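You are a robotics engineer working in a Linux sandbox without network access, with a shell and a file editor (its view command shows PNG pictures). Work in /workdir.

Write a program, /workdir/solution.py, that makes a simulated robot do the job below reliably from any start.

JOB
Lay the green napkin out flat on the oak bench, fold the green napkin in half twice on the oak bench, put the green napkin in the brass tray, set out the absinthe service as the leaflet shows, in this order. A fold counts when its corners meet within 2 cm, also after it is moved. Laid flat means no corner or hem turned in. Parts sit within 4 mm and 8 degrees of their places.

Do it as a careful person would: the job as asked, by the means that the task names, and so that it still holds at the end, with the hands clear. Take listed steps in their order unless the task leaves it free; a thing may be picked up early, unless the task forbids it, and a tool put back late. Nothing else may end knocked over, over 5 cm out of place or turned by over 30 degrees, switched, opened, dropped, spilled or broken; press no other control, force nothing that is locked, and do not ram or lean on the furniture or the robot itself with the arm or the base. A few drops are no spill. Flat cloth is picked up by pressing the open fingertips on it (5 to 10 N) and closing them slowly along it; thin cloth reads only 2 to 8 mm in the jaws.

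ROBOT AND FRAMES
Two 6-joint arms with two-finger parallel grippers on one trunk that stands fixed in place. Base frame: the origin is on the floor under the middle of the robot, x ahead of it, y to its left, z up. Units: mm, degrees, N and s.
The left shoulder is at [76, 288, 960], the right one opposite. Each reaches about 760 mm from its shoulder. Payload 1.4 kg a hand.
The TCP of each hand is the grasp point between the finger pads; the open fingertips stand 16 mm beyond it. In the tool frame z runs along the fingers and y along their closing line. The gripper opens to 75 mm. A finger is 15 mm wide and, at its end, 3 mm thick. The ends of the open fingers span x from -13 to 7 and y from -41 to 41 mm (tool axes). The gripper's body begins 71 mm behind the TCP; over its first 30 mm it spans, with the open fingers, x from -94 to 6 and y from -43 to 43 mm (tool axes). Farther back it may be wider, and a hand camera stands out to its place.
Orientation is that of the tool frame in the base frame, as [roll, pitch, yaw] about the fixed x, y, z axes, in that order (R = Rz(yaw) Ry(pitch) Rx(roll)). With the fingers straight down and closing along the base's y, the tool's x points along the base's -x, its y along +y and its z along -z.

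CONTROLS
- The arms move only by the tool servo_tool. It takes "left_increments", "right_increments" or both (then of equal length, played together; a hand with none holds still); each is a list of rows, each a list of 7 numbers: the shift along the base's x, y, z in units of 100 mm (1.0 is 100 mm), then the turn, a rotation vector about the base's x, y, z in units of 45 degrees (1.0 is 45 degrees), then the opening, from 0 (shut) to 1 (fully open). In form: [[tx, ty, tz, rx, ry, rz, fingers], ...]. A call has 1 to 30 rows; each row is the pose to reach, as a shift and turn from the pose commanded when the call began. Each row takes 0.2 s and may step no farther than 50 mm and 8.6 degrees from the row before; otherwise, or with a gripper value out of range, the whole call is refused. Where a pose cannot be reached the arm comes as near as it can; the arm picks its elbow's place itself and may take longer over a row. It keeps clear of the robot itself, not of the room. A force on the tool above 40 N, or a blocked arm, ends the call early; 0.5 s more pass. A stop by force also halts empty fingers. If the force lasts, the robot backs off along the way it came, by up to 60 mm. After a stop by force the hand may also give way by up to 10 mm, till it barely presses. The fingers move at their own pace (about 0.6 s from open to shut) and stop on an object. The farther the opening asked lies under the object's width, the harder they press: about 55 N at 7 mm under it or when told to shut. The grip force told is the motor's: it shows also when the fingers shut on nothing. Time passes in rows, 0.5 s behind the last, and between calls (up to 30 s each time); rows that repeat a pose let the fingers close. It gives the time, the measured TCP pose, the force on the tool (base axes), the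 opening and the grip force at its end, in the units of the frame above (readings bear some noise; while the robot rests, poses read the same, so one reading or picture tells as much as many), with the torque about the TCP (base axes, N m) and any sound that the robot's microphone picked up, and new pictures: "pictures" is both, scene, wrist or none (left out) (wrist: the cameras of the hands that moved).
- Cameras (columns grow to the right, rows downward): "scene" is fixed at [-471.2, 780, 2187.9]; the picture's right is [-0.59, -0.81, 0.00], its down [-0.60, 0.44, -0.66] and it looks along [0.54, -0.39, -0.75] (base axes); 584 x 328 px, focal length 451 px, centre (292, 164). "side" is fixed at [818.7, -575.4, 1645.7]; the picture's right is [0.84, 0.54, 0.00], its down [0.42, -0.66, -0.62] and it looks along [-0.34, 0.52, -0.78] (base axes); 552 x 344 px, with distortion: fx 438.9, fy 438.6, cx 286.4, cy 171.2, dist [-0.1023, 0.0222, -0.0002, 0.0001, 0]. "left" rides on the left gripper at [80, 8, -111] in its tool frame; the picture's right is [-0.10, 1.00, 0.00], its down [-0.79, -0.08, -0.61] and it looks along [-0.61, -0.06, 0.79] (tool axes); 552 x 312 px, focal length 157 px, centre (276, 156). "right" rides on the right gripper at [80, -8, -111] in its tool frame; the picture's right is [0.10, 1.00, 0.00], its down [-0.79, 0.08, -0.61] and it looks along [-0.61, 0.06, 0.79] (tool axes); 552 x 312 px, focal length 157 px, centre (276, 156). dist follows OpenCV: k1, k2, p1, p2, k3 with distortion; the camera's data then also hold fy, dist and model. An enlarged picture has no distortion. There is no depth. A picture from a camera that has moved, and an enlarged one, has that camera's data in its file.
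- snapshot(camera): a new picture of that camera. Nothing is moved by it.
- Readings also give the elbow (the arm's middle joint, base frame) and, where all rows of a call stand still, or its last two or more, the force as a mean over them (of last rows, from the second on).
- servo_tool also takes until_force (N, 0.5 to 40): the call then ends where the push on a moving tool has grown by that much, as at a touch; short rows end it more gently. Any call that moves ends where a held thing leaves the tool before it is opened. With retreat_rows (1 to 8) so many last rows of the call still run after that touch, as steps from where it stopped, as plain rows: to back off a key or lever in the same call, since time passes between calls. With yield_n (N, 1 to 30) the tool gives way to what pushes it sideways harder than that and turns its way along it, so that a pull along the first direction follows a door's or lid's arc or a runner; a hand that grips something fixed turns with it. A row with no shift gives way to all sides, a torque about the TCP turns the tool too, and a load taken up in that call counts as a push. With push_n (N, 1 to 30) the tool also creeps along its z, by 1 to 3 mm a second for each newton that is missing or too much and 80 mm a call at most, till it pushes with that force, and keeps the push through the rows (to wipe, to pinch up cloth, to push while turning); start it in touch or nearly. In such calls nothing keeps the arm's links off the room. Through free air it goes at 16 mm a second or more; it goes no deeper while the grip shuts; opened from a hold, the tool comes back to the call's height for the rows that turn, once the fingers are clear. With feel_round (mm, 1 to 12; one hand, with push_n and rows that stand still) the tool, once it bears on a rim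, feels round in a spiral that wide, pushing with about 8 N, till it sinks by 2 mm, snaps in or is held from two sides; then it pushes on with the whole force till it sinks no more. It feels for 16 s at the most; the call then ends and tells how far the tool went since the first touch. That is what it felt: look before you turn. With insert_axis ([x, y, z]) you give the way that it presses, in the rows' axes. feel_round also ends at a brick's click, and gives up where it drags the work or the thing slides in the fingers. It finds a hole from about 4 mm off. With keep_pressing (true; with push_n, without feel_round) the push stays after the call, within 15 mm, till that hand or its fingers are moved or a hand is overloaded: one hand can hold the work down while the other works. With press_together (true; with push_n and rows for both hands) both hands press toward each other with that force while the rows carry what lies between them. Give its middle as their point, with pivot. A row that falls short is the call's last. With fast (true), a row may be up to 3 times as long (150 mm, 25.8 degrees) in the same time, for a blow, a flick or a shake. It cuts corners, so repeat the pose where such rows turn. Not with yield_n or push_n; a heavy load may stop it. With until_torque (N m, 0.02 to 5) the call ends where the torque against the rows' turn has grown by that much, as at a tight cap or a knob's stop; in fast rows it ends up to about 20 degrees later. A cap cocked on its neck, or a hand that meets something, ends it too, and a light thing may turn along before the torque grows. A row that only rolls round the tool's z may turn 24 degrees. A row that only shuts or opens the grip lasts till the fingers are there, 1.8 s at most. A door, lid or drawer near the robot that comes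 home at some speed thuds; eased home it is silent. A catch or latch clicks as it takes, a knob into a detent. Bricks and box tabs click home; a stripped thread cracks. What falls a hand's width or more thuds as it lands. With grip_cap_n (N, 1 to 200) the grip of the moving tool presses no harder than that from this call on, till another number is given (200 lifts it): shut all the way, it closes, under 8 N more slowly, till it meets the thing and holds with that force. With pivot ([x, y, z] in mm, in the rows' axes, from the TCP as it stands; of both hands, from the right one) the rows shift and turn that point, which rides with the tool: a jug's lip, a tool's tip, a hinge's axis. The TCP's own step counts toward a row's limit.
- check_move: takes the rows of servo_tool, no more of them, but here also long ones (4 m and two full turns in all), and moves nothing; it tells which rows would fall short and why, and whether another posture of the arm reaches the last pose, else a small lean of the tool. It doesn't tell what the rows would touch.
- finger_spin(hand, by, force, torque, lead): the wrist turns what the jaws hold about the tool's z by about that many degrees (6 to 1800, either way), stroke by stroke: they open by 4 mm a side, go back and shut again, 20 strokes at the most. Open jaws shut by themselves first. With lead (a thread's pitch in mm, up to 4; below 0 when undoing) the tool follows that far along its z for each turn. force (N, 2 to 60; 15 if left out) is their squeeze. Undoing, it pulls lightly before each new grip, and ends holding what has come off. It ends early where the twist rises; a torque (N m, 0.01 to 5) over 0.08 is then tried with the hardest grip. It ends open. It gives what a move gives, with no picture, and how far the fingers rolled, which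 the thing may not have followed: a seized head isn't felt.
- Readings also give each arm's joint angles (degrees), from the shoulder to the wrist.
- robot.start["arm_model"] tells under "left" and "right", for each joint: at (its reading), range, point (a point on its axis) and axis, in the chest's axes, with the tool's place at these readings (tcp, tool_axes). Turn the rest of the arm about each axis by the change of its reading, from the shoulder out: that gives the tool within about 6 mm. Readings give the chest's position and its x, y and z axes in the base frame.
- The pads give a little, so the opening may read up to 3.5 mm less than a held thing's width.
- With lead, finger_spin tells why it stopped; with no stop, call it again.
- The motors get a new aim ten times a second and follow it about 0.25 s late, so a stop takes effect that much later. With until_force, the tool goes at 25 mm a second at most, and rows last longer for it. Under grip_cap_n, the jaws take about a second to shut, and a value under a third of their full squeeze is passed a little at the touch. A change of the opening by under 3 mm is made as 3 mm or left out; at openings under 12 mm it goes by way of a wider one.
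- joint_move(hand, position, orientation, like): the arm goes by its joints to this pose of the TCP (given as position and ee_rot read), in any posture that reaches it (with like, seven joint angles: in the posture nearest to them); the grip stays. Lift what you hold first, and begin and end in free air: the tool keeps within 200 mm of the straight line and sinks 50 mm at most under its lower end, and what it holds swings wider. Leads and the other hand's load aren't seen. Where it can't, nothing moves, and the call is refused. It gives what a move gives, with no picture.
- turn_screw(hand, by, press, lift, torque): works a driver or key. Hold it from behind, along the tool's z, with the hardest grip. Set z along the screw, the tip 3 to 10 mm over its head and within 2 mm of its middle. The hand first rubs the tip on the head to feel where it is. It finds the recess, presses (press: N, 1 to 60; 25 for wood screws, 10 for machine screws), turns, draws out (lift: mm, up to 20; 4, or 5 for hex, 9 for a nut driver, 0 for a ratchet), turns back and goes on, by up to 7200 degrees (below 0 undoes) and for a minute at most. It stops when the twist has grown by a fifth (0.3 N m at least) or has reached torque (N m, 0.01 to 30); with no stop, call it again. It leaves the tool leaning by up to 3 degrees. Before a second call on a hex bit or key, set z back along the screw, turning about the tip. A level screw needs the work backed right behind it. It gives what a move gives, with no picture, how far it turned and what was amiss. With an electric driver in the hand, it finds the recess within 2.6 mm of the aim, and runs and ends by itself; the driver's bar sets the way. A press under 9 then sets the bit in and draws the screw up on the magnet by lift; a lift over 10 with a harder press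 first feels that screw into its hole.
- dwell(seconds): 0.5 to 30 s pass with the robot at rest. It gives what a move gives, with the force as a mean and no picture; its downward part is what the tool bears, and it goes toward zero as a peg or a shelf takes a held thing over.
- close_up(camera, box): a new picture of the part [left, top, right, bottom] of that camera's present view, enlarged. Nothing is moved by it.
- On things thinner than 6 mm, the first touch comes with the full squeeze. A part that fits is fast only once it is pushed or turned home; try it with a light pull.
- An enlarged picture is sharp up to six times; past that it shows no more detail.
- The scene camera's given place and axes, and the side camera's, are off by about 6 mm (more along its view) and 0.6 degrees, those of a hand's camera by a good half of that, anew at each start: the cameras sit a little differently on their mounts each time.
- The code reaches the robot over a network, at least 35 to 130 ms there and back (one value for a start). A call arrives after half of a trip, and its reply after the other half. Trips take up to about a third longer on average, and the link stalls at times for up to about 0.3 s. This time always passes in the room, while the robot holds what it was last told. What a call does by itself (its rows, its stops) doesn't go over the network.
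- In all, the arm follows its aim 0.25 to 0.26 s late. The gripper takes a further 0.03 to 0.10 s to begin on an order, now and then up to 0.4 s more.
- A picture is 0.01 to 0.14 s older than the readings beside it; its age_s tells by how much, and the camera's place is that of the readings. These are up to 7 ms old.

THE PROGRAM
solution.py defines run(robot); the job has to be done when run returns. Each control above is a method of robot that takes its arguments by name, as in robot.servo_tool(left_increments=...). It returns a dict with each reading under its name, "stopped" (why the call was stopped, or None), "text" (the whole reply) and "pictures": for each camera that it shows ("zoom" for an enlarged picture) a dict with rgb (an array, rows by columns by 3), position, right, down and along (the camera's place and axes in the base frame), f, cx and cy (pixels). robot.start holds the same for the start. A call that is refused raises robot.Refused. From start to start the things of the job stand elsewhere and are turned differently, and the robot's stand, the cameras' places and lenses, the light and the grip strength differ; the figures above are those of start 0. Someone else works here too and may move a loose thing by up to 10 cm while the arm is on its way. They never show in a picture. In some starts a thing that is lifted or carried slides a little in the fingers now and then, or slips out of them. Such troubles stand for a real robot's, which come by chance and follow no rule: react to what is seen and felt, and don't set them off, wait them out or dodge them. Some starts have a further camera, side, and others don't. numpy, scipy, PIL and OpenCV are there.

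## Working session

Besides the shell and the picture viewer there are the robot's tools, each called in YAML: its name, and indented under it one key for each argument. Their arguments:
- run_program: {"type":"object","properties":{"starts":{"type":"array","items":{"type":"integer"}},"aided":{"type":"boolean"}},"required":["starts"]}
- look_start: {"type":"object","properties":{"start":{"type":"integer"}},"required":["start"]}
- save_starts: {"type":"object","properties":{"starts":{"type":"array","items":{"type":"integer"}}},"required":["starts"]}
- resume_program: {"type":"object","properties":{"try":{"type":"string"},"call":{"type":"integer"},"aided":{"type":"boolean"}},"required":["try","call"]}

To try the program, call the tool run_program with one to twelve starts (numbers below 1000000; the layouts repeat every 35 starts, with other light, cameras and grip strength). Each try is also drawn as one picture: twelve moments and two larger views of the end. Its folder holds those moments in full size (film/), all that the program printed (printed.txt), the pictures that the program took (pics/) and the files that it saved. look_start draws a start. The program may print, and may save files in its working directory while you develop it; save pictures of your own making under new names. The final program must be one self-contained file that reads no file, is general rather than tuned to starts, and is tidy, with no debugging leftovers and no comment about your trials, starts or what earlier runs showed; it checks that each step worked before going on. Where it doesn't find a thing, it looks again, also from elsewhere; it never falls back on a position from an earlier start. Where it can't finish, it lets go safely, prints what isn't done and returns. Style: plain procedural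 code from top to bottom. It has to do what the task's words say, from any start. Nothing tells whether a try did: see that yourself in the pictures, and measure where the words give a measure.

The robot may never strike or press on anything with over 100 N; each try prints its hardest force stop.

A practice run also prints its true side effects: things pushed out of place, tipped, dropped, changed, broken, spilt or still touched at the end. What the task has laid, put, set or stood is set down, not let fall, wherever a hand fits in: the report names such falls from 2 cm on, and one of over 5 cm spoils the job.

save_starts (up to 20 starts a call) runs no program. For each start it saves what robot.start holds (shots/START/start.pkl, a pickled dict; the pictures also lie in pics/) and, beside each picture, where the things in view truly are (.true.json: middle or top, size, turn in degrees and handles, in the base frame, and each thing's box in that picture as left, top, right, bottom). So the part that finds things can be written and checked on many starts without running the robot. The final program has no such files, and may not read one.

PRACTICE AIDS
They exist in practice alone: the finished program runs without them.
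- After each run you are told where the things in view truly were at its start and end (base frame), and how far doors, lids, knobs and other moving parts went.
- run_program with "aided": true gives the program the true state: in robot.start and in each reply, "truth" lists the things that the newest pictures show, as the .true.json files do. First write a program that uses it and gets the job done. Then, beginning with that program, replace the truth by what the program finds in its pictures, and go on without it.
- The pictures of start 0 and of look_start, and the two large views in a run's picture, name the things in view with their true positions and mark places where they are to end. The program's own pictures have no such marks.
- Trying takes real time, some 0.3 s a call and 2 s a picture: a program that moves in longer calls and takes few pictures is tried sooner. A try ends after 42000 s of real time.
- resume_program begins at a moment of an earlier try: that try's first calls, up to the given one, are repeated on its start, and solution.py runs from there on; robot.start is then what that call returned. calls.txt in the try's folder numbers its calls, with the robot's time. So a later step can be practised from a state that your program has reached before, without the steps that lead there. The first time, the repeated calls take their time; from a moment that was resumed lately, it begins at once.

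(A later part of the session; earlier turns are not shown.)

```bash
cd /workdir/dev; cat src/00_head.py src/10_arm.py src/15_plan.py
```

```text
"""Spreads and folds the napkin, puts it in the tray and sets out the absinthe service.

Lengths are in mm, angles in degrees, places in the base frame.
"""
import cv2
import numpy as np
from scipy import ndimage
from scipy.optimize import least_squares
from scipy.spatial.distance import cdist
from scipy.spatial.transform import Rotation
from scipy.stats import theilslopes

X, Y, Z = STILL = np.eye(3)
BENCH = 735.0
ARM = {}
JOB = {}


class Unfinished(Exception):
    """A step that could not be brought to its end."""


# ---------------------------------------------------------------- geometry

def unit(v):
    v = np.asarray(v, float)
    return v / np.maximum(np.linalg.norm(v, axis=-1, keepdims=True), 1e-12)


def length(v):
    return np.linalg.norm(v, axis=-1)


def turn(vector):
    """The rotation matrix of a rotation vector in degrees."""
    return Rotation.from_rotvec(np.radians(vector)).as_matrix()


def turn_of(matrix):
    return np.degrees(Rotation.from_matrix(matrix).as_rotvec())


def heading(v):
    return np.degrees(np.arctan2(v[1], v[0]))


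def along(angle):
    angle = np.radians(angle)
    return np.stack([np.cos(angle), np.sin(angle), np.zeros_like(angle)], -1)


def wrap(angle, period=360):
    return (angle + period / 2) % period - period / 2


def at_height(point, z):
    return np.array([point[0], point[1], z], float)


def pointing(yaw=0.0, lean=0.0, lean_to=None):
    """Tool axes: fingers down and closing across `yaw`, their tips leant out towards `lean_to`."""
    axis = along((yaw if lean_to is None else lean_to) - 90)
    return turn(axis * lean) @ turn(Z * yaw) @ np.diag([-1.0, 1.0, -1.0])


# ---------------------------------------------------------------- arm model

SIDE = {"left": 1.0, "right": -1.0}
SHOULDER = {hand: np.array([60.0, 300.0 * side, 960.0]) for hand, side in SIDE.items()}
UPPER_ARM, FOREARM, FOREARM_BEND, WRIST = 264.0, 252.2, 13.76, 74.0
HAND = np.array([44.0, 0.0, 166.3])
RANGE = np.array([[-148, 173], [-88, 118], [22, 175], [-88, 88], [2, 178], [-118, 118]], float)
SAG = np.array([0, 0.02, 0.04, 0.17, 0.3, 0])
BACKLASH = np.array([0.14, 0.1, 0.0, 0.12, 0.04, 0.08])
DRAG = np.array([1.0, 0.3, 0.3, 0.06, 0.08, 0.1])
STIFFNESS = np.radians([80, 80, 80, 10, 10, 10])
FULL_OPENING = 75.0


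def other_hand(hand):
    return "left" if hand == "right" else "right"


def link_angles(q):
    return np.radians([q[..., 1], q[..., 1] + q[..., 2] - FOREARM_BEND, q[..., 1] + q[..., 2] + q[..., 3]])


def forward(hand, q):
    """Place and axes of the tool for one set of joint angles, or for many."""
    side, q = SIDE[hand], np.asarray(q, float)
    yaw = np.radians(-side * q[..., 0])
    upper, fore, wrist = link_angles(q)
    out = 20 + UPPER_ARM * np.sin(upper) + FOREARM * np.sin(fore) + WRIST * np.sin(wrist)
    up = UPPER_ARM * np.cos(upper) + FOREARM * np.cos(fore) + WRIST * np.cos(wrist)
    axes = Rotation.from_euler("ZYX", np.stack([yaw, wrist, np.radians(side * (90 - q[..., 4]))], -1)).as_matrix()
    axes = axes @ turn(-side * q[..., 5:] * Z)
    return SHOULDER[hand] + np.stack([out * np.cos(yaw), out * np.sin(yaw), up], -1) + axes @ HAND, axes


def joints(hand, place, axes):
    """The joint angles for a tool pose; out of reach, the elbow comes out overstretched."""
    side = SIDE[hand]
    wrist = place - axes @ HAND - SHOULDER[hand]
    yaw = heading(wrist)
    x, _, z = (turn(Z * -yaw) @ axes).T
    pitch = np.arctan2(z[0], z[2]) % (2 * np.pi)
    out, up = length(wrist[:2]) - 20 - WRIST * np.sin(pitch), wrist[2] - WRIST * np.cos(pitch)
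    stretch = (out ** 2 + up ** 2 - UPPER_ARM ** 2 - FOREARM ** 2) / (2 * UPPER_ARM * FOREARM)
    bend = np.arccos(np.clip(stretch, -1, 1))
    shoulder = np.degrees(np.arctan2(out, up) - np.arctan2(FOREARM * np.sin(bend), UPPER_ARM + FOREARM * np.cos(bend)))
    elbow = np.degrees(bend - max(0, stretch - 1)) + FOREARM_BEND
    normal = np.array([np.cos(pitch), 0, -np.sin(pitch)])
    return np.array([-side * yaw, shoulder, elbow, np.degrees(pitch) - shoulder - elbow,
                     90 + side * np.degrees(np.arcsin(np.clip(z[1], -1, 1))),
                     side * np.degrees(np.arctan2(x @ np.cross(normal, z), x @ normal))])


def leeway(hand, place, axes):
    """How many degrees the tightest joint has left at this pose; below 0 it is out of reach."""
    q = joints(hand, place, axes) - ARM[hand]["offset"]
    return min((q - RANGE[:, 0]).min(), (RANGE[:, 1] - q).min())


def weight_on_joints(hand, q):
    """The torques (N m) that the arm's own weight puts on its joints."""
    upper, fore, wrist = np.sin(link_angles(q))
    tilt = np.radians(q[4] - 90)
    on_wrist = wrist * (1.05 + 0.62 * np.cos(tilt)) + 0.07 * np.cos(link_angles(q)[2]) * np.cos(np.radians(q[5]))
    on_elbow = on_wrist + 5.44 * fore
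    return np.array([0, on_elbow + 8.93 * upper, on_elbow, on_wrist, -0.62 * np.sin(tilt) * -np.cos(link_angles(q)[2]), 0])


def push_on_joints(hand, q):
    """The torques (N m) that the motors need for the force that the tool is to exert."""
    return ARM[hand]["push"] @ slopes(hand, q)[:3] * np.degrees(0.001)


def slack(hand, q, way):
    """How far the links stand from their motors by sag and backlash, after moving that way."""
    weight = weight_on_joints(hand, q) - push_on_joints(hand, q)
    return SAG * weight + BACKLASH * np.tanh((weight - DRAG * way) / (0.6 * DRAG))


def friction(hand, q):
    """How far each motor's order has to lead it, to move it backward and to move it forward."""
    usual = np.array([0.42, 0.35 + 0.11 * abs(weight_on_joints(hand, q)[1]), 0.95, 0.8, 0.8, 0.75])
    return ARM[hand]["friction"] * [-usual, usual]


# ---------------------------------------------------------------- moving

def read_pose(hand, reply):
    return np.array(reply[hand + "_position"]), Rotation.from_euler("xyz", reply[hand + "_ee_rot"], degrees=True).as_matrix()


def slopes(hand, q):
    """The tool's shift and turn for a degree of each joint."""
    (place, axes), (places, all_axes) = forward(hand, q), forward(hand, q + 0.01 * np.eye(6))
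    return np.c_[places - place, turn_of(all_axes @ axes.T)].T / 0.01


def read_joints(hand, reply):
    """The motors' angles, from their own readings and the reading of the tool's pose together."""
    q = np.delete(reply[hand + "_joint angles"], 2)
    (place, axes), (read_place, read_axes) = forward(hand, q), read_pose(hand, reply)
    noise = np.array([0.12] * 3 + [0.04] * 3)
    table = slopes(hand, q) / noise[:, None]
    return q + np.linalg.solve(table.T @ table + np.eye(6) / 0.035 ** 2, table.T @ (np.r_[read_place - place, turn_of(read_axes @ axes.T)] / noise))


def take_readings(reply):
    JOB["reply"] = reply
    for hand, arm in ARM.items():
        q = read_joints(hand, reply)
        step = q - arm["motors"]
        arm["way"] = np.clip(arm["way"] + np.where(abs(step) > 0.06, step, 0) / 0.16, -1, 1)
        arm["motors"], arm["opening"] = q, reply[hand + "_opening"]
    return reply


def wake(robot):
    """Sets up what is known of the arms before they have moved."""
    JOB.clear()
    JOB["robot"] = robot
    for hand in SIDE:
        model, camera = robot.start["arm_model"][hand], robot.start["pictures"][hand]
        axes = turn(turn_of(np.array(model["tool_axes"]).T))
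        place = np.array(model["tcp"]) + robot.start["chest position"]
        q = read_joints(hand, robot.start)
        ARM[hand] = dict(motors=q, order=q, way=np.zeros(6), offset=np.zeros(6), aim=(place, axes), push=np.zeros(3), friction=np.ones((2, 6)),
                         grip=robot.start[hand + "_opening"], inner=-SIDE[hand], mount_error=np.zeros(6), lens=(camera["f"], np.array(camera["rgb"].shape[1::-1])),
                         mount=(axes.T @ (camera["position"] - place), axes.T @ camera_axes(camera)))
    take_readings(robot.start)


def true_joints(hand):
    arm = ARM[hand]
    return arm["motors"] + arm["offset"] + slack(hand, arm["motors"], arm["way"])


def tool(hand):
    """Where the tool truly is."""
    return forward(hand, true_joints(hand))


def send(orders, grips, rest=3, **options):
    """Plays joint orders with their openings, for one hand or both, and rests so many rows. Returns the last reply."""
    robot, count = JOB["robot"], max(len(order) for order in orders.values()) + rest
    orders = {hand: np.array([ARM[hand]["order"], *order] + [order[-1]] * (count - len(order))) for hand, order in orders.items()}
    grips = {hand: np.array([ARM[hand]["grip"], *grip] + [grip[-1]] * (count - len(grip))) for hand, grip in grips.items()}
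    parts = np.ones(count)
    limit = 2.9 if options.get("fast") else 0.96
    for hand, order in orders.items():
        places, axes = forward(hand, order)
        parts = np.max([parts, length(np.diff(places, axis=0)) / 50 / limit,
                        length(turn_of(axes[1:] @ axes[:-1].transpose(0, 2, 1))) / 8.6 / limit], axis=0)
    times = np.concatenate([k + np.arange(1, n + 1) / n for k, n in enumerate(np.ceil(parts).astype(int))])
    for first in range(0, len(times), 30):
        rows = {}
        for hand, arm in ((hand, ARM[hand]) for hand in orders):
            table = np.c_[orders[hand], grips[hand]]
            table = np.stack([np.interp(times[first:first + 30], np.arange(count + 1), column) for column in table.T], 1)
            (place, axes), (places, all_axes) = forward(hand, arm["order"]), forward(hand, table[:, :6])
            rows[hand + "_increments"] = np.c_[(places - place) / 100, turn_of(all_axes @ axes.T) / 45,
                                               np.clip(table[:, 6] / FULL_OPENING, 0, 1)].tolist()
            arm["order"], arm["grip"] = table[-1, :6], table[-1, 6]
        reply = take_readings(robot.servo_tool(**rows, **options))
        if reply["stopped"] or "out of reach" in reply["text"]:
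            for hand in orders:
                ARM[hand].update(order=ARM[hand]["motors"], aim=tool(hand), push=np.zeros(3))
            reply["stopped"] = reply["stopped"] or "out of reach"
            break
    return reply


def lead_of(hand):
    """By how much each motor's order lies ahead of it against the friction."""
    arm = ARM[hand]
    return arm["order"] - arm["motors"] - push_on_joints(hand, arm["motors"]) / STIFFNESS


def orders_for(hand, path, push=None):
    """The motor orders that take the links along a path of true joint angles, leading the friction.

    The force that the tool exerts changes evenly to `push` on the way.
    """
    arm = ARM[hand]
    last, lead, way = true_joints(hand), lead_of(hand), arm["way"]
    orders = []
    for q, arm["push"] in zip(path, np.linspace(arm["push"], arm["push"] if push is None else push, len(path) + 1)[1:]):
        moves = abs(q - last) > 0.07
        way = np.where(moves, np.sign(q - last), way)
        lead = np.clip(np.where(moves, 9 * way, lead), *friction(hand, q))
        last = np.where(moves, q, last)
        order = q - arm["offset"] - slack(hand, q, way) + lead + push_on_joints(hand, q) / STIFFNESS
        orders.append(np.clip(order, RANGE[:, 0] - [0, 0, 4, 0, 0, 0], RANGE[:, 1] - 1))
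    return orders


def line(start, end, step, count=None):
    """Poses along a straight line, the start left out."""
    spin = turn_of(end[1] @ start[1].T)
    count = count or max(1, int(np.ceil(max(length(end[0] - start[0]) / step, length(spin) / min(7.0, step / 3)))))
    return [(start[0] + (end[0] - start[0]) * k, turn(spin * k) @ start[1]) for k in np.arange(1, count + 1) / count]


def drive(paths, grip=None, push=None, free=True, **options):
    """Takes each hand through its true joint angles, one set a row, easing into the last.

    A move that ends in free air tells how much friction the joints have.
    """
    starts = {hand: true_joints(hand) for hand in paths}
    paths = {hand: np.array([starts[hand], *path]) for hand, path in paths.items()}
    paths = {hand: [*path[1:-1], *(path[-1] - np.outer([0.45, 0.15, 0], path[-1] - path[-2]))] for hand, path in paths.items()}
    reply = send({hand: orders_for(hand, path, push) for hand, path in paths.items()},
                 {hand: [ARM[hand]["grip"] if grip is None else grip] * len(path) for hand, path in paths.items()}, **options)
    for hand, path in paths.items():
        travel = path[-1] - [starts[hand], *path][-5:][0]
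        if free and not reply["stopped"]:
            share = np.where([travel < -0.7, travel > 0.7], np.clip(lead_of(hand) / friction(hand, path[-1]), 0.6, 1.5), 1)
            ARM[hand]["friction"] = np.clip(ARM[hand]["friction"] * share ** 0.4, 0.45, 1.9)
    return reply


def follow(paths, grip=None, **options):
    """Takes each hand through its list of true tool poses, one a row."""
    for hand, path in paths.items():
        ARM[hand]["aim"] = path[-1]
    return drive({hand: [joints(hand, *pose) for pose in path] for hand, path in paths.items()}, grip, **options)


def move(hand, *stops, step=35, grip=None, **options):
    """Straight lines through stops, each a place or a (place, axes) pair."""
    path = [ARM[hand]["aim"]]
    for stop in stops:
        path += line(path[-1], stop if isinstance(stop, tuple) else (np.asarray(stop, float), path[-1][1]), step)
    return follow({hand: path[1:]}, grip, **options)


def settle(hand, within=1.0, tries=4):
    """Brings the joints that stuck short of the aim up to it anew, from above. Returns the miss."""
    goal = joints(hand, *ARM[hand]["aim"])
    for _ in range(tries):
        q = true_joints(hand)
        effect = slopes(hand, q) * (goal - q) * np.array([1, 1, 1, 1.2, 1.2, 1.2])[:, None]
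        if length(effect.sum(1)) < within:
            break
        stuck = length(effect.T) > min(0.45 * within, 0.9 * length(effect.T).max())
        end = np.where(stuck, goal, q)
        back = end - stuck * np.where([0, 1, 1, 1, 0, 0], [0, 1, 1, -1, 0, 0], np.sign(goal - q))
        drive({hand: [back, back, back, (back + end) / 2, end]})
    return length(tool(hand)[0] - ARM[hand]["aim"][0])


def set_fingers(hands, opening, rows=1, **options):
    """Opens or shuts the fingers over so many rows while the arms keep their orders."""
    hands = [hands] if isinstance(hands, str) else hands
    return send({hand: [ARM[hand]["order"]] * rows for hand in hands},
                {hand: list(np.linspace(ARM[hand]["grip"], opening, rows + 1)[1:]) for hand in hands}, **options)


# Balls, each a middle in the tool's axes and a radius, that cover the hand but for its fingertips.
HAND_BALLS = np.array([[-44, 0, -235, 84], [-44, 0, -166, 62], [-44, 0, -112, 42], [30, 0, -135, 22], [85, 0, -118, 30]]
                      + [[x, y, z, radius] for y in (-30, 30) for x, z, radius in ((-78, -87, 22), (-44, -87, 24), (-10, -87, 22), (-55, -55, 18),
                                                                                  (-20, -50, 24), (-12, -20, 18))], float)


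def balls(hand, place, axes):
    """Balls that cover the hand and the forearm."""
    q = joints(hand, place, axes)
    upper, fore, _ = link_angles(q)
    out = along(-SIDE[hand] * q[0])
    elbow = SHOULDER[hand] + (20 + UPPER_ARM * np.sin(upper)) * out + UPPER_ARM * np.cos(upper) * Z
    forearm = elbow + np.outer(np.linspace(0, FOREARM, 5), np.sin(fore) * out + np.cos(fore) * Z)
    return np.r_[np.c_[place + HAND_BALLS[:, :3] @ axes.T, HAND_BALLS[:, 3]], np.c_[forearm, np.full(5, 60)]]


def clearance(poses, posts=None):
    """The least room that the arms have, from each other, the trunk, the bench and these posts (x, y, radius, top)."""
    parts = [balls(hand, *pose) for hand, pose in poses.items()]
    every = np.concatenate(parts)
    posts = JOB.get("posts", []) if posts is None else posts
    room = min((length(np.maximum(every[:, [0, 2]] - (135, 823), 0)) - 83).min(), (every[:, 2] - every[:, 3]).min() - BENCH)
    if len(posts):
        posts = np.array(posts)
        gaps = np.maximum([cdist(every[:, :2], posts[:, :2]) - posts[:, 2], every[:, 2:3] - posts[:, 3]], 0)
        room = min(room, (np.hypot(*gaps) - every[:, 3:]).min())
    if len(parts) == 2:
        room = min(room, (cdist(parts[0][:, :3], parts[1][:, :3]) - parts[0][:, 3:] - parts[1][:, 3]).min())
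    return room


# ---------------------------------------------------------------- finding ways

def strain(hand, place, axes, alone=False):
    """What it costs to hold this pose: nothing in an easy posture with room all round."""
    poses = {hand: (place, axes)} if alone else {hand: (place, axes), other_hand(hand): ARM[other_hand(hand)]["aim"]}
    return 3 * max(0, 54 - joints(hand, place, axes)[2]) + 20 * max(0, 5 - leeway(hand, place, axes)) + 4 * max(0, 5 - clearance(poses))


def resting(hand):
    """A pose out of the other arm's way."""
    return np.array([330.0, 330 * SIDE[hand], 1010]), pointing(0, 14)


def reaching(hand, place, yaw):
    """Downward tool axes that close across `yaw` as far as the wrist turns, leant out just enough for an easy posture."""
    out = heading(place - SHOULDER[hand])
    for lean in range(0, 85, 2):
        axes = pointing(out + np.clip(wrap(yaw - out), -108, 108), lean, out)
        q = joints(hand, place, axes)
        if q[2] > 55 + max(0, 20 - lean) / 2 and q[3] < 80:
            break
    return axes


def easiest(wishes, start):
    """Poses at the wished places, turned away from the wished axes only as far as reach and room demand, and their cost."""
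    def poses(spins):
        return {hand: (place, turn(spin) @ axes) for (hand, (place, axes)), spin in zip(wishes.items(), spins.reshape(-1, 3))}

    def faults(spins):
        both = {**{hand: ARM[hand]["aim"] for hand in SIDE}, **poses(spins)}
        q = np.array([joints(hand, *both[hand]) - ARM[hand]["offset"] for hand in wishes])
        tight = np.maximum(0, np.maximum(RANGE[:, 0] + [6, 6, 34, 6, 6, 6] - q, q - RANGE[:, 1] + 6))
        return np.r_[(spins.reshape(-1, 3) / [14, 14, 7]).ravel(), tight.ravel(), max(0, 16 - clearance(both)) / 1.5]

    def solve(first):
        spins = np.concatenate([turn_of(first[hand] @ axes.T) for hand, (_, axes) in wishes.items()])
        return least_squares(faults, spins + 0.01, x_scale=10, ftol=0.002, max_nfev=25)

    fit = solve({hand: start[hand][1] for hand in wishes})
    if fit.cost > 300:
        fit = min(fit, solve({hand: reaching(hand, wishes[hand][0], yaw_of(hand, start[hand])) for hand in wishes}), key=lambda fit: fit.cost)
    return poses(fit.x), fit.cost


def yaw_of(hand, pose=None):
    q = joints(hand, *(pose or ARM[hand]["aim"]))
    return -SIDE[hand] * (q[0] - q[5])


def raised(hand, pose, height):
    place = at_height(pose[0], max(height, pose[0][2]))
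    return place, pose[1] if strain(hand, place, pose[1], alone=True) == 0 else reaching(hand, place, yaw_of(hand, pose))


def arc(hand, start, end, shares):
    """Poses on the joint-wise way between two poses, the tool kept as high as the lower of them."""
    first, last = joints(hand, *start), joints(hand, *end)
    places, axes = forward(hand, first + np.outer(shares, last - first))
    places[:, 2] = np.maximum(places[:, 2], min(start[0][2], end[0][2]))
    return list(zip(places, axes))


def swing(goals, grip=None, **options):
    """Takes the hands together, joint-wise, to their poses."""
    count = 1
    for hand, goal in goals.items():
        places, axes = map(np.array, zip(*arc(hand, ARM[hand]["aim"], goal, np.linspace(0, 1, 9))))
        count = max(count, 1 + int(8 * max(length(np.diff(places, axis=0)).max() / 42,
                                           length(turn_of(axes[1:] @ axes[:-1].transpose(0, 2, 1))).max() / 7.6)))
    return follow({hand: arc(hand, ARM[hand]["aim"], goal, np.arange(1, count + 1) / count) for hand, goal in goals.items()}, grip, **options)


def room_on_way(legs):
    """The least clearance on a row of swings."""
    poses, room = {hand: ARM[hand]["aim"] for hand in SIDE}, np.inf
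    for leg in legs:
        ways = [arc(hand, poses[hand], leg.get(hand, poses[hand]), np.linspace(0.08, 1, 12)) for hand in SIDE]
        room = min(room, *(clearance(dict(zip(SIDE, pair))) for pair in zip(*ways)))
        poses.update(leg)
    return room


def travel(goals, grip=None):
    """Takes the hands to their poses by the first of some ways that keeps clear of everything."""
    now = {hand: ARM[hand]["aim"] for hand in SIDE}
    enough = min(15, clearance(now) - 2, clearance({**now, **goals}) - 2)
    up, over = ({hand: raised(hand, poses[hand], 950) for hand in goals} for poses in (now, goals))
    ways = [[goals], [up, goals], [over, goals], [up, over, goals]]
    for hand in goals:
        ways += [[up, {hand: resting(hand)}, over, goals], [up, {hand: over[hand]}, over, goals]]
    ways.append([up, {hand: resting(hand) for hand in goals}, over, goals])
    best = None
    for legs in ways:
        room = room_on_way(legs)
        if best is None or room > best[0]:
            best = room, legs
        if room >= enough:
            break
    log('   travel', len(best[1]), round(best[0]), round(enough)) if len(best[1]) > 1 or best[0] < 0 else None  #dev
    if best[0] < min(enough, 0) - 8:
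        raise Unfinished("the arms have no clear way")
    for leg in best[1]:
        reply = swing(leg, grip)
    return reply


def glide(poses, step=35, **options):
    """Takes the hands together along straight lines to their poses."""
    count = max(len(line(ARM[hand]["aim"], pose, step)) for hand, pose in poses.items())
    return follow({hand: line(ARM[hand]["aim"], pose, step, count) for hand, pose in poses.items()}, **options)


def shift(ways, step=35, **options):
    return glide({hand: (ARM[hand]["aim"][0] + way, ARM[hand]["aim"][1]) for hand, way in ways.items()}, step, **options)


def raise_by(hands, height, step=35, **options):
    return shift({hand: height * Z for hand in hands}, step, **options)


def viewpoint(hand, target, bearing, slant, distance, alone=False):
    """The easiest pose from which a hand's camera sees the target from that side, clear of its fingers, and its cost."""
    ray = -(np.sin(np.radians(slant)) * along(bearing) + np.cos(np.radians(slant)) * Z)
    base = turn(slant * along(bearing + 90)) @ pointing()
    best = None
    for roll in range(0, 360, 20):
        for ahead in (0, 10):
            axes = turn(roll * ray) @ base @ turn(ahead * Y)
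            pose = target - distance * ray - axes @ ARM[hand]["mount"][0], axes
            cost = strain(hand, *pose, alone) + length(joints(hand, *pose) - joints(hand, *ARM[hand]["aim"])) / 30
            if best is None or cost < best[1]:
                best = pose, cost
    return best


def stand_back(*hands, grip=FULL_OPENING):
    travel({hand: resting(hand) for hand in hands}, grip)


def inspect(hand, points, count=3, slant=25, distance=300, first=None):
    """Enlarged pictures of these points from sides that lie as far apart as the arm can reach."""
    target = (np.min(points, axis=0) + np.max(points, axis=0)) / 2
    home = heading(SHOULDER[hand] - target) if first is None else first
    options = {side: viewpoint(hand, target, home + side, slant, distance) for side in range(-100, 101, 25)}
    limit = max(30, sorted(cost for _, cost in options.values())[count - 1])
    sides = [side for side, (_, cost) in options.items() if cost <= limit]
    views = []
    for k in np.linspace(0, len(sides) - 1, count).round().astype(int) if count > 1 else [np.argmin(np.abs(sides))]:
        travel({hand: options[sides[k]][0]}, FULL_OPENING)
        views.append(look(hand, points))
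    return views


def square_round(middle, half):
    return np.array([at_height(middle, BENCH) + (x, y, 0) for x in (-half, half) for y in (-half, half)])
```

```bash
cd /workdir/dev; cat t_dry.py fake.py m_cloth.py devlog.py mk.sh
```

```text
import sys, fake, numpy as np
S = fake.load()
def poly(c):
    c = np.array([[*p, 736.] for p in c]); P = np.concatenate([np.linspace(a, b, int(np.linalg.norm(b - a)), endpoint=False) for a, b in zip(c, np.roll(c, -1, 0))]); return P, np.zeros(len(P))
for n in map(int, sys.argv[1:]):
    print('=== layout', n); r = S.Logged(fake.Robot(S, n)); S.wake(r); J = S.JOB; T = r.truth
    J['front'] = T['oak bench']['top'][0] - 400 if 'top' in T['oak bench'] else T['oak bench']['centre'][0] - 400
    J['posts'] = [(x, y, a + 8, z) for x, y, a, z in S.truth_posts()]; J['lane'] = lane = max(T['absinthe board']['centre'][1] + 373, T['walnut serving plank']['centre'][1] + 355)
    c1 = np.array(T['green napkin']['own_corners'][1]); heap = poly(c1[:2] + np.array([[60 * np.sin(a), 115 - 115 * np.cos(a)] for a in np.arange(0, 6.2, .5)]))
    sq = lambda x0, x1, dy: poly([(x0, lane - 180 + dy), (x1, lane - 180 + dy), (x1, lane + 180 + dy), (x0, lane + 180 + dy)])
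    shapes = [heap, heap, sq(235, 570, -25), sq(240, 590, -10), sq(245, 590, 0), sq(280, 620, 10), sq(260, 620, 0), sq(245, 615, 0)]
    S.find_napkin = lambda m, h: (S.survey(m, h), shapes.pop(0))[1]; S.outline = lambda *a, **k: None
    cs = [(c1, 90, 10), ((390, 60, 736), 90, 10), (c1 + (0, 20, 0), 100, 3), ((300, lane - 60, 736), 10, 3)]
    def tc(h, m, half, way, fits):
        S.inspect(h, S.square_round(m, half)); p, i, f = cs.pop(0); p = np.array(p, float); assert fits(p), p; return dict(tip=p, inward=i, fault=f)
    S.trailing_corner = tc; S.stand_back('left', 'right')
    S.spread_napkin(heap[0].mean(0), 160); print()
"""kinematic dry run: S = fake.load(); r = fake.Robot(S, n)"""
import numpy as np, types, os, common, traceback
from scipy.spatial.transform import Rotation
def load():
    os.makedirs('/tmp/dry', exist_ok=True); os.chdir('/tmp/dry'); os.system('rm -f /tmp/dry/*')
    S = types.ModuleType('S'); exec(compile(open('/workdir/solution.py').read(), '/workdir/solution.py', 'exec'), S.__dict__); return S
class Robot:
    Refused = ValueError
    def __init__(s, S, n):
        s.S = S; s.start = common.start(n); s.start['truth'] = list(common.truth(n).values()); s.t = 0
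        s.pose = {h: S.read_pose(h, s.start) for h in S.SIDE}; s.open = {h: 75. for h in S.SIDE}; s.thick = {h: 2. for h in S.SIDE}; s.limit = 0
    def reply(s, **kw):
        r = dict(t=round(s.t), stopped=None, text='', pictures={}); r.update(kw)
        for h, (p, R) in s.pose.items():
            r.update({h + '_position': p.tolist(), h + '_ee_rot': Rotation.from_matrix(R).as_euler('xyz', True).tolist(), h + '_joint angles': np.insert(s.S.joints(h, p, R), 2, 0).tolist(),
                      h + '_opening': max(s.thick[h], s.open[h]), h + '_gripper_force': 55 * (s.open[h] < s.thick[h]), h + '_force': [0, 0, 0], h + '_ft_torque': [0, 0, 0]})
        return r
    def servo_tool(s, **kw):
        S = s.S; p0 = dict(s.pose); hs = [h for h in S.SIDE if h + '_increments' in kw]; room = lee = 99
        for k in range(len(kw[hs[0] + '_increments'])):
            s.t += .2
            for h in hs:
                row = np.array(kw[h + '_increments'][k]); s.pose[h] = p0[h][0] + 100 * row[:3], S.turn(45 * row[3:6]) @ p0[h][1]; s.open[h] = 75 * row[6]; lee = min(lee, S.leeway(h, *s.pose[h]))
            room = min(room, S.clearance(s.pose))
        if room < s.limit or lee < 1.2: print(f'   ! room {room:.0f} leeway {lee:.0f}', hs, '<'.join(f.name + ':' + str(f.lineno) for f in traceback.extract_stack()[::-1][5:9]), {h: s.pose[h][0].round() for h in hs})
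        return s.reply()
    def dwell(s, **kw): return s.reply()
    def snapshot(s, camera, name=None): return s.reply(pictures={name or camera: dict(rgb=np.zeros((312, 552, 3), np.uint8), f=156.8, cx=276, cy=156, position=[0, 0, 0])})
    def close_up(s, camera, box): return s.snapshot(camera, 'zoom')
PARTS_ = ['reservoir glass', 'small carafe', 'absinthe miniature', 'dripper bowl', 'absinthe sugar cube', 'carafe stopper', 'stirrer', 'walnut serving plank']
def box_of(t):
    c = np.array(t['centre']); r = max(t['size']) / 2 + 20 if t.get('tilt', 0) > 45 else max(t['size'][:2]) / 2 + 20
    if t['size'][0] > 200: return np.array([c + i * 125 * along(t['yaw']) + j * 55 * along(t['yaw'] + 90) for i in (-1, 1) for j in (-1, 1)])
    return np.array([[c[0] + i * r, c[1] + j * r, z] for i in (-1, 1) for j in (-1, 1) for z in t['foot_top_z']])
def collect(robot):
    T = robot.truth; stand_back('left', 'right'); b = np.array(T['absinthe board']['centre']); b[2] = 760; home = heading(SHOULDER['right'] - b)
    for side, slant, dist in [(-80, 28, 380), (-20, 35, 380), (50, 35, 380), (0, 3, 400)]:
        travel({'right': viewpoint('right', b, home + side, slant, dist)[0]}, FULL_OPENING); look('right'); look('right', square_round(b, 190)); VIEWS[-1]['part'] = 'board'
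        for name in PARTS_: look('right', box_of(T[name])); VIEWS[-1]['part'] = name
    stand_back('right'); f = JOB['front']
    travel({'left': viewpoint('left', np.array([f + 613, 350, 870.]), 180, 65, 380)[0]}); look('left', np.array([[x + f, y, z] for x, z in ((513, 735), (713, 1000)) for y in (100, 560)])); VIEWS[-1]['part'] = 'leaflet'
def begin(robot):
    wake(robot); JOB['side'] = 'side' in robot.start['pictures']; JOB['fixed'] = robot.log[0][3]
    views, fit = calibrate(); learn_bench(views)
    for v, w in zip(views, VIEWS): w['play'] = v['play']
    JOB['front'] = front_edge(views); board, yaw, _ = find_board(views); t = robot.truth['walnut serving plank']
    JOB['posts'] = [(x, y, r + 8, z) for x, y, r, z in truth_posts()] + pale_posts(views)
    JOB['lane'] = max(board[1] + 135 + 238, t['centre'][1] + 115 + 240)
    JOB['heap'] = outline(views, high=(800, 500))[0].mean(0); JOB['tray'] = find_tray(views)[:2]
    log('fit', fit, JOB['front'], JOB['lane'], JOB['heap'], JOB['tray']); mark('cal')
def cloth(robot):
    stand_back('left', 'right'); JOB['home'] = see_tray(JOB['tray'][0]); goal = parking_place(*JOB['home']); log('goal', goal)
    JOB['tray'] = slide_tray(JOB['home'], goal); mark('parked')
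    JOB['shape'] = spread_napkin(JOB['heap'], 160); mark('flat'); say('FLAT', end='; ')
    rest_of_cloth()
def rest_of_cloth():
    shape = fold_napkin(JOB['shape'])
    if shape is None: return say('FOLD FAILED')
    put_in_tray(shape); slide_tray(see_tray(JOB['tray'][0]), JOB['home'][0]); stand_back('left'); say('home', spread(spy('home', JOB['home'][0], 180)))
def main(robot):
    begin(robot); JOB['keep'] = False; JOB['passes'] = 3
    if any(robot.truth[n]['foot_top_z'][0] < 738 and robot.truth[n]['centre'][1] > JOB['lane'] - 215 for n in PARTS_): return say('lane blocked')
    cloth(robot)
import pickle, time, traceback
say = print
def log(*a):
    with open('dev.txt', 'a') as f: say(*a, file=f)
print = log
class Logged:
    """dev only: records every call"""
    def __init__(self, robot):
        self._r = robot; self.start = robot.start; self.Refused = robot.Refused; self.log = [('start', {}, {k: v for k, v in robot.start.items() if k != 'pictures'}, {c: {a: b for a, b in p.items() if a != 'rgb'} for c, p in robot.start['pictures'].items()})]
        self.truth = {t['name']: t for t in robot.start.get('truth', [])}
        self.n = 0
    def __getattr__(self, name):
        def call(**kw):
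            r = getattr(self._r, name)(**kw)
            self.n += 1
            self.truth.update({t['name']: t for t in r.get('truth', [])})
            if r.get('stopped') or 'out of reach' in r.get('text', ''):
                print('!! call', self.n, r.get('stopped'), [x for x in r['text'].split('\n') if 'out of reach' in x])
            self.log.append((name, kw, {k: v for k, v in r.items() if k != 'pictures'}, {c: {a: b for a, b in p.items() if a != 'rgb'} for c, p in r.get('pictures', {}).items()}))
            self.log[-1][2]['orders'] = {h: (a['order'], a['push'], a['aim']) for h, a in ARM.items()}
            return r
        return call
VIEWS = []
_view_of = view_of
def view_of(hand, picture):
    v = _view_of(hand, picture); v['n'] = JOB['robot'].n; v['way'] = ARM[hand]['way']
    VIEWS.append({**{k: x for k, x in v.items() if k != 'rgb'}, 'raw': {a: b for a, b in picture.items() if a != 'rgb'}})
    return v
STATES = {}; T0 = time.time()
def mark(tag):
    import copy
    STATES[JOB['robot'].n] = (tag, copy.deepcopy(ARM), copy.deepcopy({k: v for k, v in JOB.items() if k not in ('robot', 'reply')}))
    print(f"== mark {tag} call {JOB['robot'].n} t={JOB['reply'].get('t')} real {time.time() - T0:.0f}")
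def restore(robot, run, n):
    import glob
    d = pickle.load(open(glob.glob(f'/workdir/runs/{run}')[0] + '/log.pkl', 'rb'))
    tag, arm, job = d['states'][n]
    ARM.update(arm); JOB.update(job); JOB['robot'] = robot; JOB['reply'] = d['reply'][n] if n in d.get('reply', {}) else robot.start; robot.n = n
    JOB.setdefault('bench', {h: np.array([4.9, -0.27, -0.33]) for h in SIDE})
    for a in ARM.values(): a.setdefault('lens', (156.8, np.array([552, 312])))
def dump():
    pickle.dump(dict(log=JOB['robot'].log, views=VIEWS, arm=ARM, states=STATES), open('log.pkl', 'wb'))
def show(hand, tag=''):
    p, R = tool(hand); a = ARM[hand]; r = JOB['reply']
    print(f"{tag} #{JOB['robot'].n} t={r['t']} {hand} p={p.round(1)} miss={(p - a['aim'][0]).round(1)} r={length(turn_of(R @ a['aim'][1].T)):.1f} F={r[hand + '_force']} open={r[hand + '_opening']} gf={r[hand + '_gripper_force']}")
def nap(tag='', cam='side'):
    cam = cam if cam in JOB['robot'].start.get('pictures', {cam: 0}) or JOB.get('side') else 'scene'
    JOB['robot'].snapshot(camera=cam); t = JOB['robot'].truth['green napkin']
    print(tag, f"#{JOB['robot'].n}", np.array(t['own_corners']).astype(int).tolist(), t['lies_open'], t['top_z'])
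    return np.array(t['own_corners'])
np.set_printoptions(precision=2, suppress=True, linewidth=160)
def run(robot):
    robot = Logged(robot); JOB['robot'] = robot
    try:
        main(robot)
    except Exception:
        log(traceback.format_exc()); say(traceback.format_exc()[-300:])
    finally:
        dump()
def out(h, p, lean, yaw=None):
    o = heading(np.array(p) - SHOULDER[h]); return (np.array(p, float), pointing(o if yaw is None else yaw, lean, o))
def top(h='left', box=((230, -120), (680, 260))):
    swing({h: (np.array([330, 130 * SIDE[h], 990.]), pointing(-15 * SIDE[h], -8))})
    return look(h)
def near(h, r=55):
    p, R = tool(h); return p + np.array([[x, y, 20] for x in (-r * .7, r * .7) for y in (-r, r)]) @ R.T
def mine(p):
    p = np.array(p, float); return p + np.radians(1.5) * np.cross(Z, p - [150, -70, 0])
def park(*hs): swing({h: out(h, (300, 300 * SIDE[h], 980), 5) for h in hs})
def unpinch(hand, place, force=4, width=60):
    axes = ARM[hand]['aim'][1]
    p = touching(place, axes, 0)
    move(hand, p + 15 * Z, free=False)
    move(hand, p + 2 * Z, step=5, free=False)
    if force: move(hand, p, push=-force * Z, free=False)
    set_fingers(hand, width, rows=10)
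    lift([hand])
def corners_(c):
    print('   sides', length(c - np.roll(c, 1, 0)).round(), 'diag', length(c[:2] - c[2:]).round(), 'h', c[:, 2] - 736)
def desc(h, p, R): return f"{h} lean {np.degrees(np.arccos(-R[2,2])):.0f} body->{heading(-R[:,2]):.0f} cam->{heading(R[:,0]):.0f} q={joints(h,p,R).round()}"
POSTS0 = [(250, -170, 32, 834), (414, -181, 30, 856), (400, -279, 18, 824)] + [(519 + (y + 259) * -.01, y + 9, 45, 790) for y in (-185, -235, -285, -335)]

_outline = outline
def outline(views, *a, **k):
    sh = _outline(views, *a, **k); low, high, cell = (170, JOB.get('lane', 125) - 300), (720, JOB.get('lane', 125) + 280), 1.5
    g = level_grid(low, high, cell, BENCH + 1)
    im = sum(np.clip(sample(v['rgb'], project(v, g)) * 1.2, 0, 255) * seen(v, g)[..., None] for v in views) / np.maximum(sum(seen(v, g) * 1. for v in views), 1)[..., None]
    im = im.astype(np.uint8)[::-1, ::-1].copy(); px = lambda p: (int((high[1] - p[1]) / cell), int((high[0] - p[0]) / cell)); tag = f"#{JOB['robot'].n}"
    if sh is not None:
        for p, gp in zip(*sh): cv2.circle(im, px(p), 0, (0, 0, 255) if gp < 3 else (0, 255, 255) if gp < 6 else (255, 255, 0) if gp < 12 else (255, 0, 0), -1)
        for c in flat_corners(sh):
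            cv2.line(im, px(c['tip']), px(c['tip'] + 30 * along(c['inward'])), (255, 255, 255), 1); cv2.putText(im, f"{c['fault']:.1f}", px(c['tip']), 0, .45, (255, 255, 255), 1)
        tag += f' area {area(sh[0]) / 370 ** 2:.2f}'
    t = JOB['robot'].truth.get('green napkin')
    if t:
        for k, c in enumerate(t['own_corners']): cv2.circle(im, px(mine(c) if JOB.get('mine') else c), 3, (255, 0, 255), 1); cv2.putText(im, f"{k}:{c[2] - 736:.0f}", np.add(px(c), (5, 14)), 0, .4, (255, 0, 255), 1)
    cv2.putText(im, tag, (3, 14), 0, .45, (255, 255, 0), 1); cv2.imwrite(f"o{JOB['robot'].n:04d}.png", im[..., ::-1])
    return sh
def variant():
    """dev only: pops the next variant from a queue file"""
    import fcntl
    with open('/workdir/dev/queue.txt', 'r+') as f:
        fcntl.flock(f, fcntl.LOCK_EX); lines = f.read().strip().split('\n'); f.seek(0); f.truncate(); f.write('\n'.join(lines[1:]))
    print('VARIANT', lines[0], time.strftime('%H:%M:%S')); return eval('dict(' + lines[0] + ')')
def spread(t): return f"spread {cdist(t, t).max():.0f} horiz {cdist(t[:, :2], t[:, :2]).max():.0f}"
def truth_posts():
    T = JOB['robot'].truth; posts = []
    for name, t in T.items():
        if 'foot_top_z' not in t or name in ('absinthe board',): continue
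        c, (a, b), top = np.array(t['centre']), t['size'][:2], t['foot_top_z'][1]
        if t.get('tilt', 0) > 45 and name != 'carafe stopper': posts.append((c[0], c[1], max(t['size']) / 2 + 8, top))
        elif max(a, b) < 70: posts.append((c[0], c[1], max(a, b) / 2 + 5, top))
        elif name == 'walnut serving plank': posts += [(*(c + k * along(t['yaw']))[:2], 45, 790) for k in (-75, -25, 25, 75)]
        elif name != 'brass tray': posts += [(*(c + i * a / 2 * along(t['yaw']) + j * b / 2 * along(t['yaw'] + 90))[:2], 15, top) for i in np.linspace(-1, 1, 7) for j in np.linspace(-1, 1, 7) if max(abs(i), abs(j)) == 1]
    return posts
def hems(tag):
    t = nap(tag); log('   hems', length(t - fingertips('left')).round(), spread(t)); return t
FIXED = {'side': ([818.7, -575.4, 1645.7], [[0.84, 0.54, 0], [0.42, -0.66, -0.62], [-0.34, 0.52, -0.78]], 432, (286, 171)), 'scene': ([-471.2, 780, 2187.9], [[-0.59, -0.81, 0], [-0.60, 0.44, -0.66], [0.54, -0.39, -0.75]], 451, (292, 164))}
def spy(tag, centre=(400, 125, 760), half=250):
    """dev only: enlarged picture of a fixed camera, saved as s####.png"""
    cam = 'side' if JOB.get('side') else 'scene'; c = JOB.get('fixed', {}).get(cam)
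    p, R, f, m = (c['position'], [c['right'], c['down'], c['along']], c['f'], (c['cx'], c['cy'])) if c else FIXED[cam]
    l = np.array(R) @ (np.array(centre, float) - p); u = np.array(m) + f * l[:2] / l[2]; h = f * half / l[2] * np.array([1, .62])
    im = JOB['robot'].close_up(camera=cam, box=[*(u - h).tolist(), *(u + h).tolist()])['pictures']['zoom']['rgb']
    im = np.clip(255 * (im / 255.) ** 0.6, 0, 255).astype(np.uint8); cv2.putText(im, f"{JOB['robot'].n} {tag}", (3, 22), 0, .8, (255, 255, 0), 2); cv2.imwrite(f"s{JOB['robot'].n:04d}.png", im[..., ::-1])
    t = JOB['robot'].truth.get('green napkin')
    if t: log(tag, f"#{JOB['robot'].n}", np.array(t['own_corners']).astype(int).tolist(), t['lies_open'], t['top_z']); return np.array(t['own_corners'])
_restore = restore
def restore(robot, run, n):
    _restore(robot, run, n)
    if 'fixed' not in JOB: JOB['fixed'] = pickle.load(open(f'/workdir/runs/{run}/log.pkl', 'rb'))['log'][0][3]
_view_of2 = view_of
def view_of(hand, picture):
    v = _view_of2(hand, picture)
    if JOB.get('keep'): cv2.imwrite(f'v{len(VIEWS) - 1:04d}.png', v['rgb'][..., ::-1])
    return v
#!/bin/bash
# dev build: src/*.py + devlog.py + main(robot) from stdin -> solution.py ; also lib.py for offline use
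cd /workdir/dev; cat src/*.py | grep -v '#dev$' > lib.py; cat src/*.py devlog.py - > /workdir/solution.py; python3 -m py_compile /workdir/solution.py lib.py
python3 chk.py ../solution.py
```

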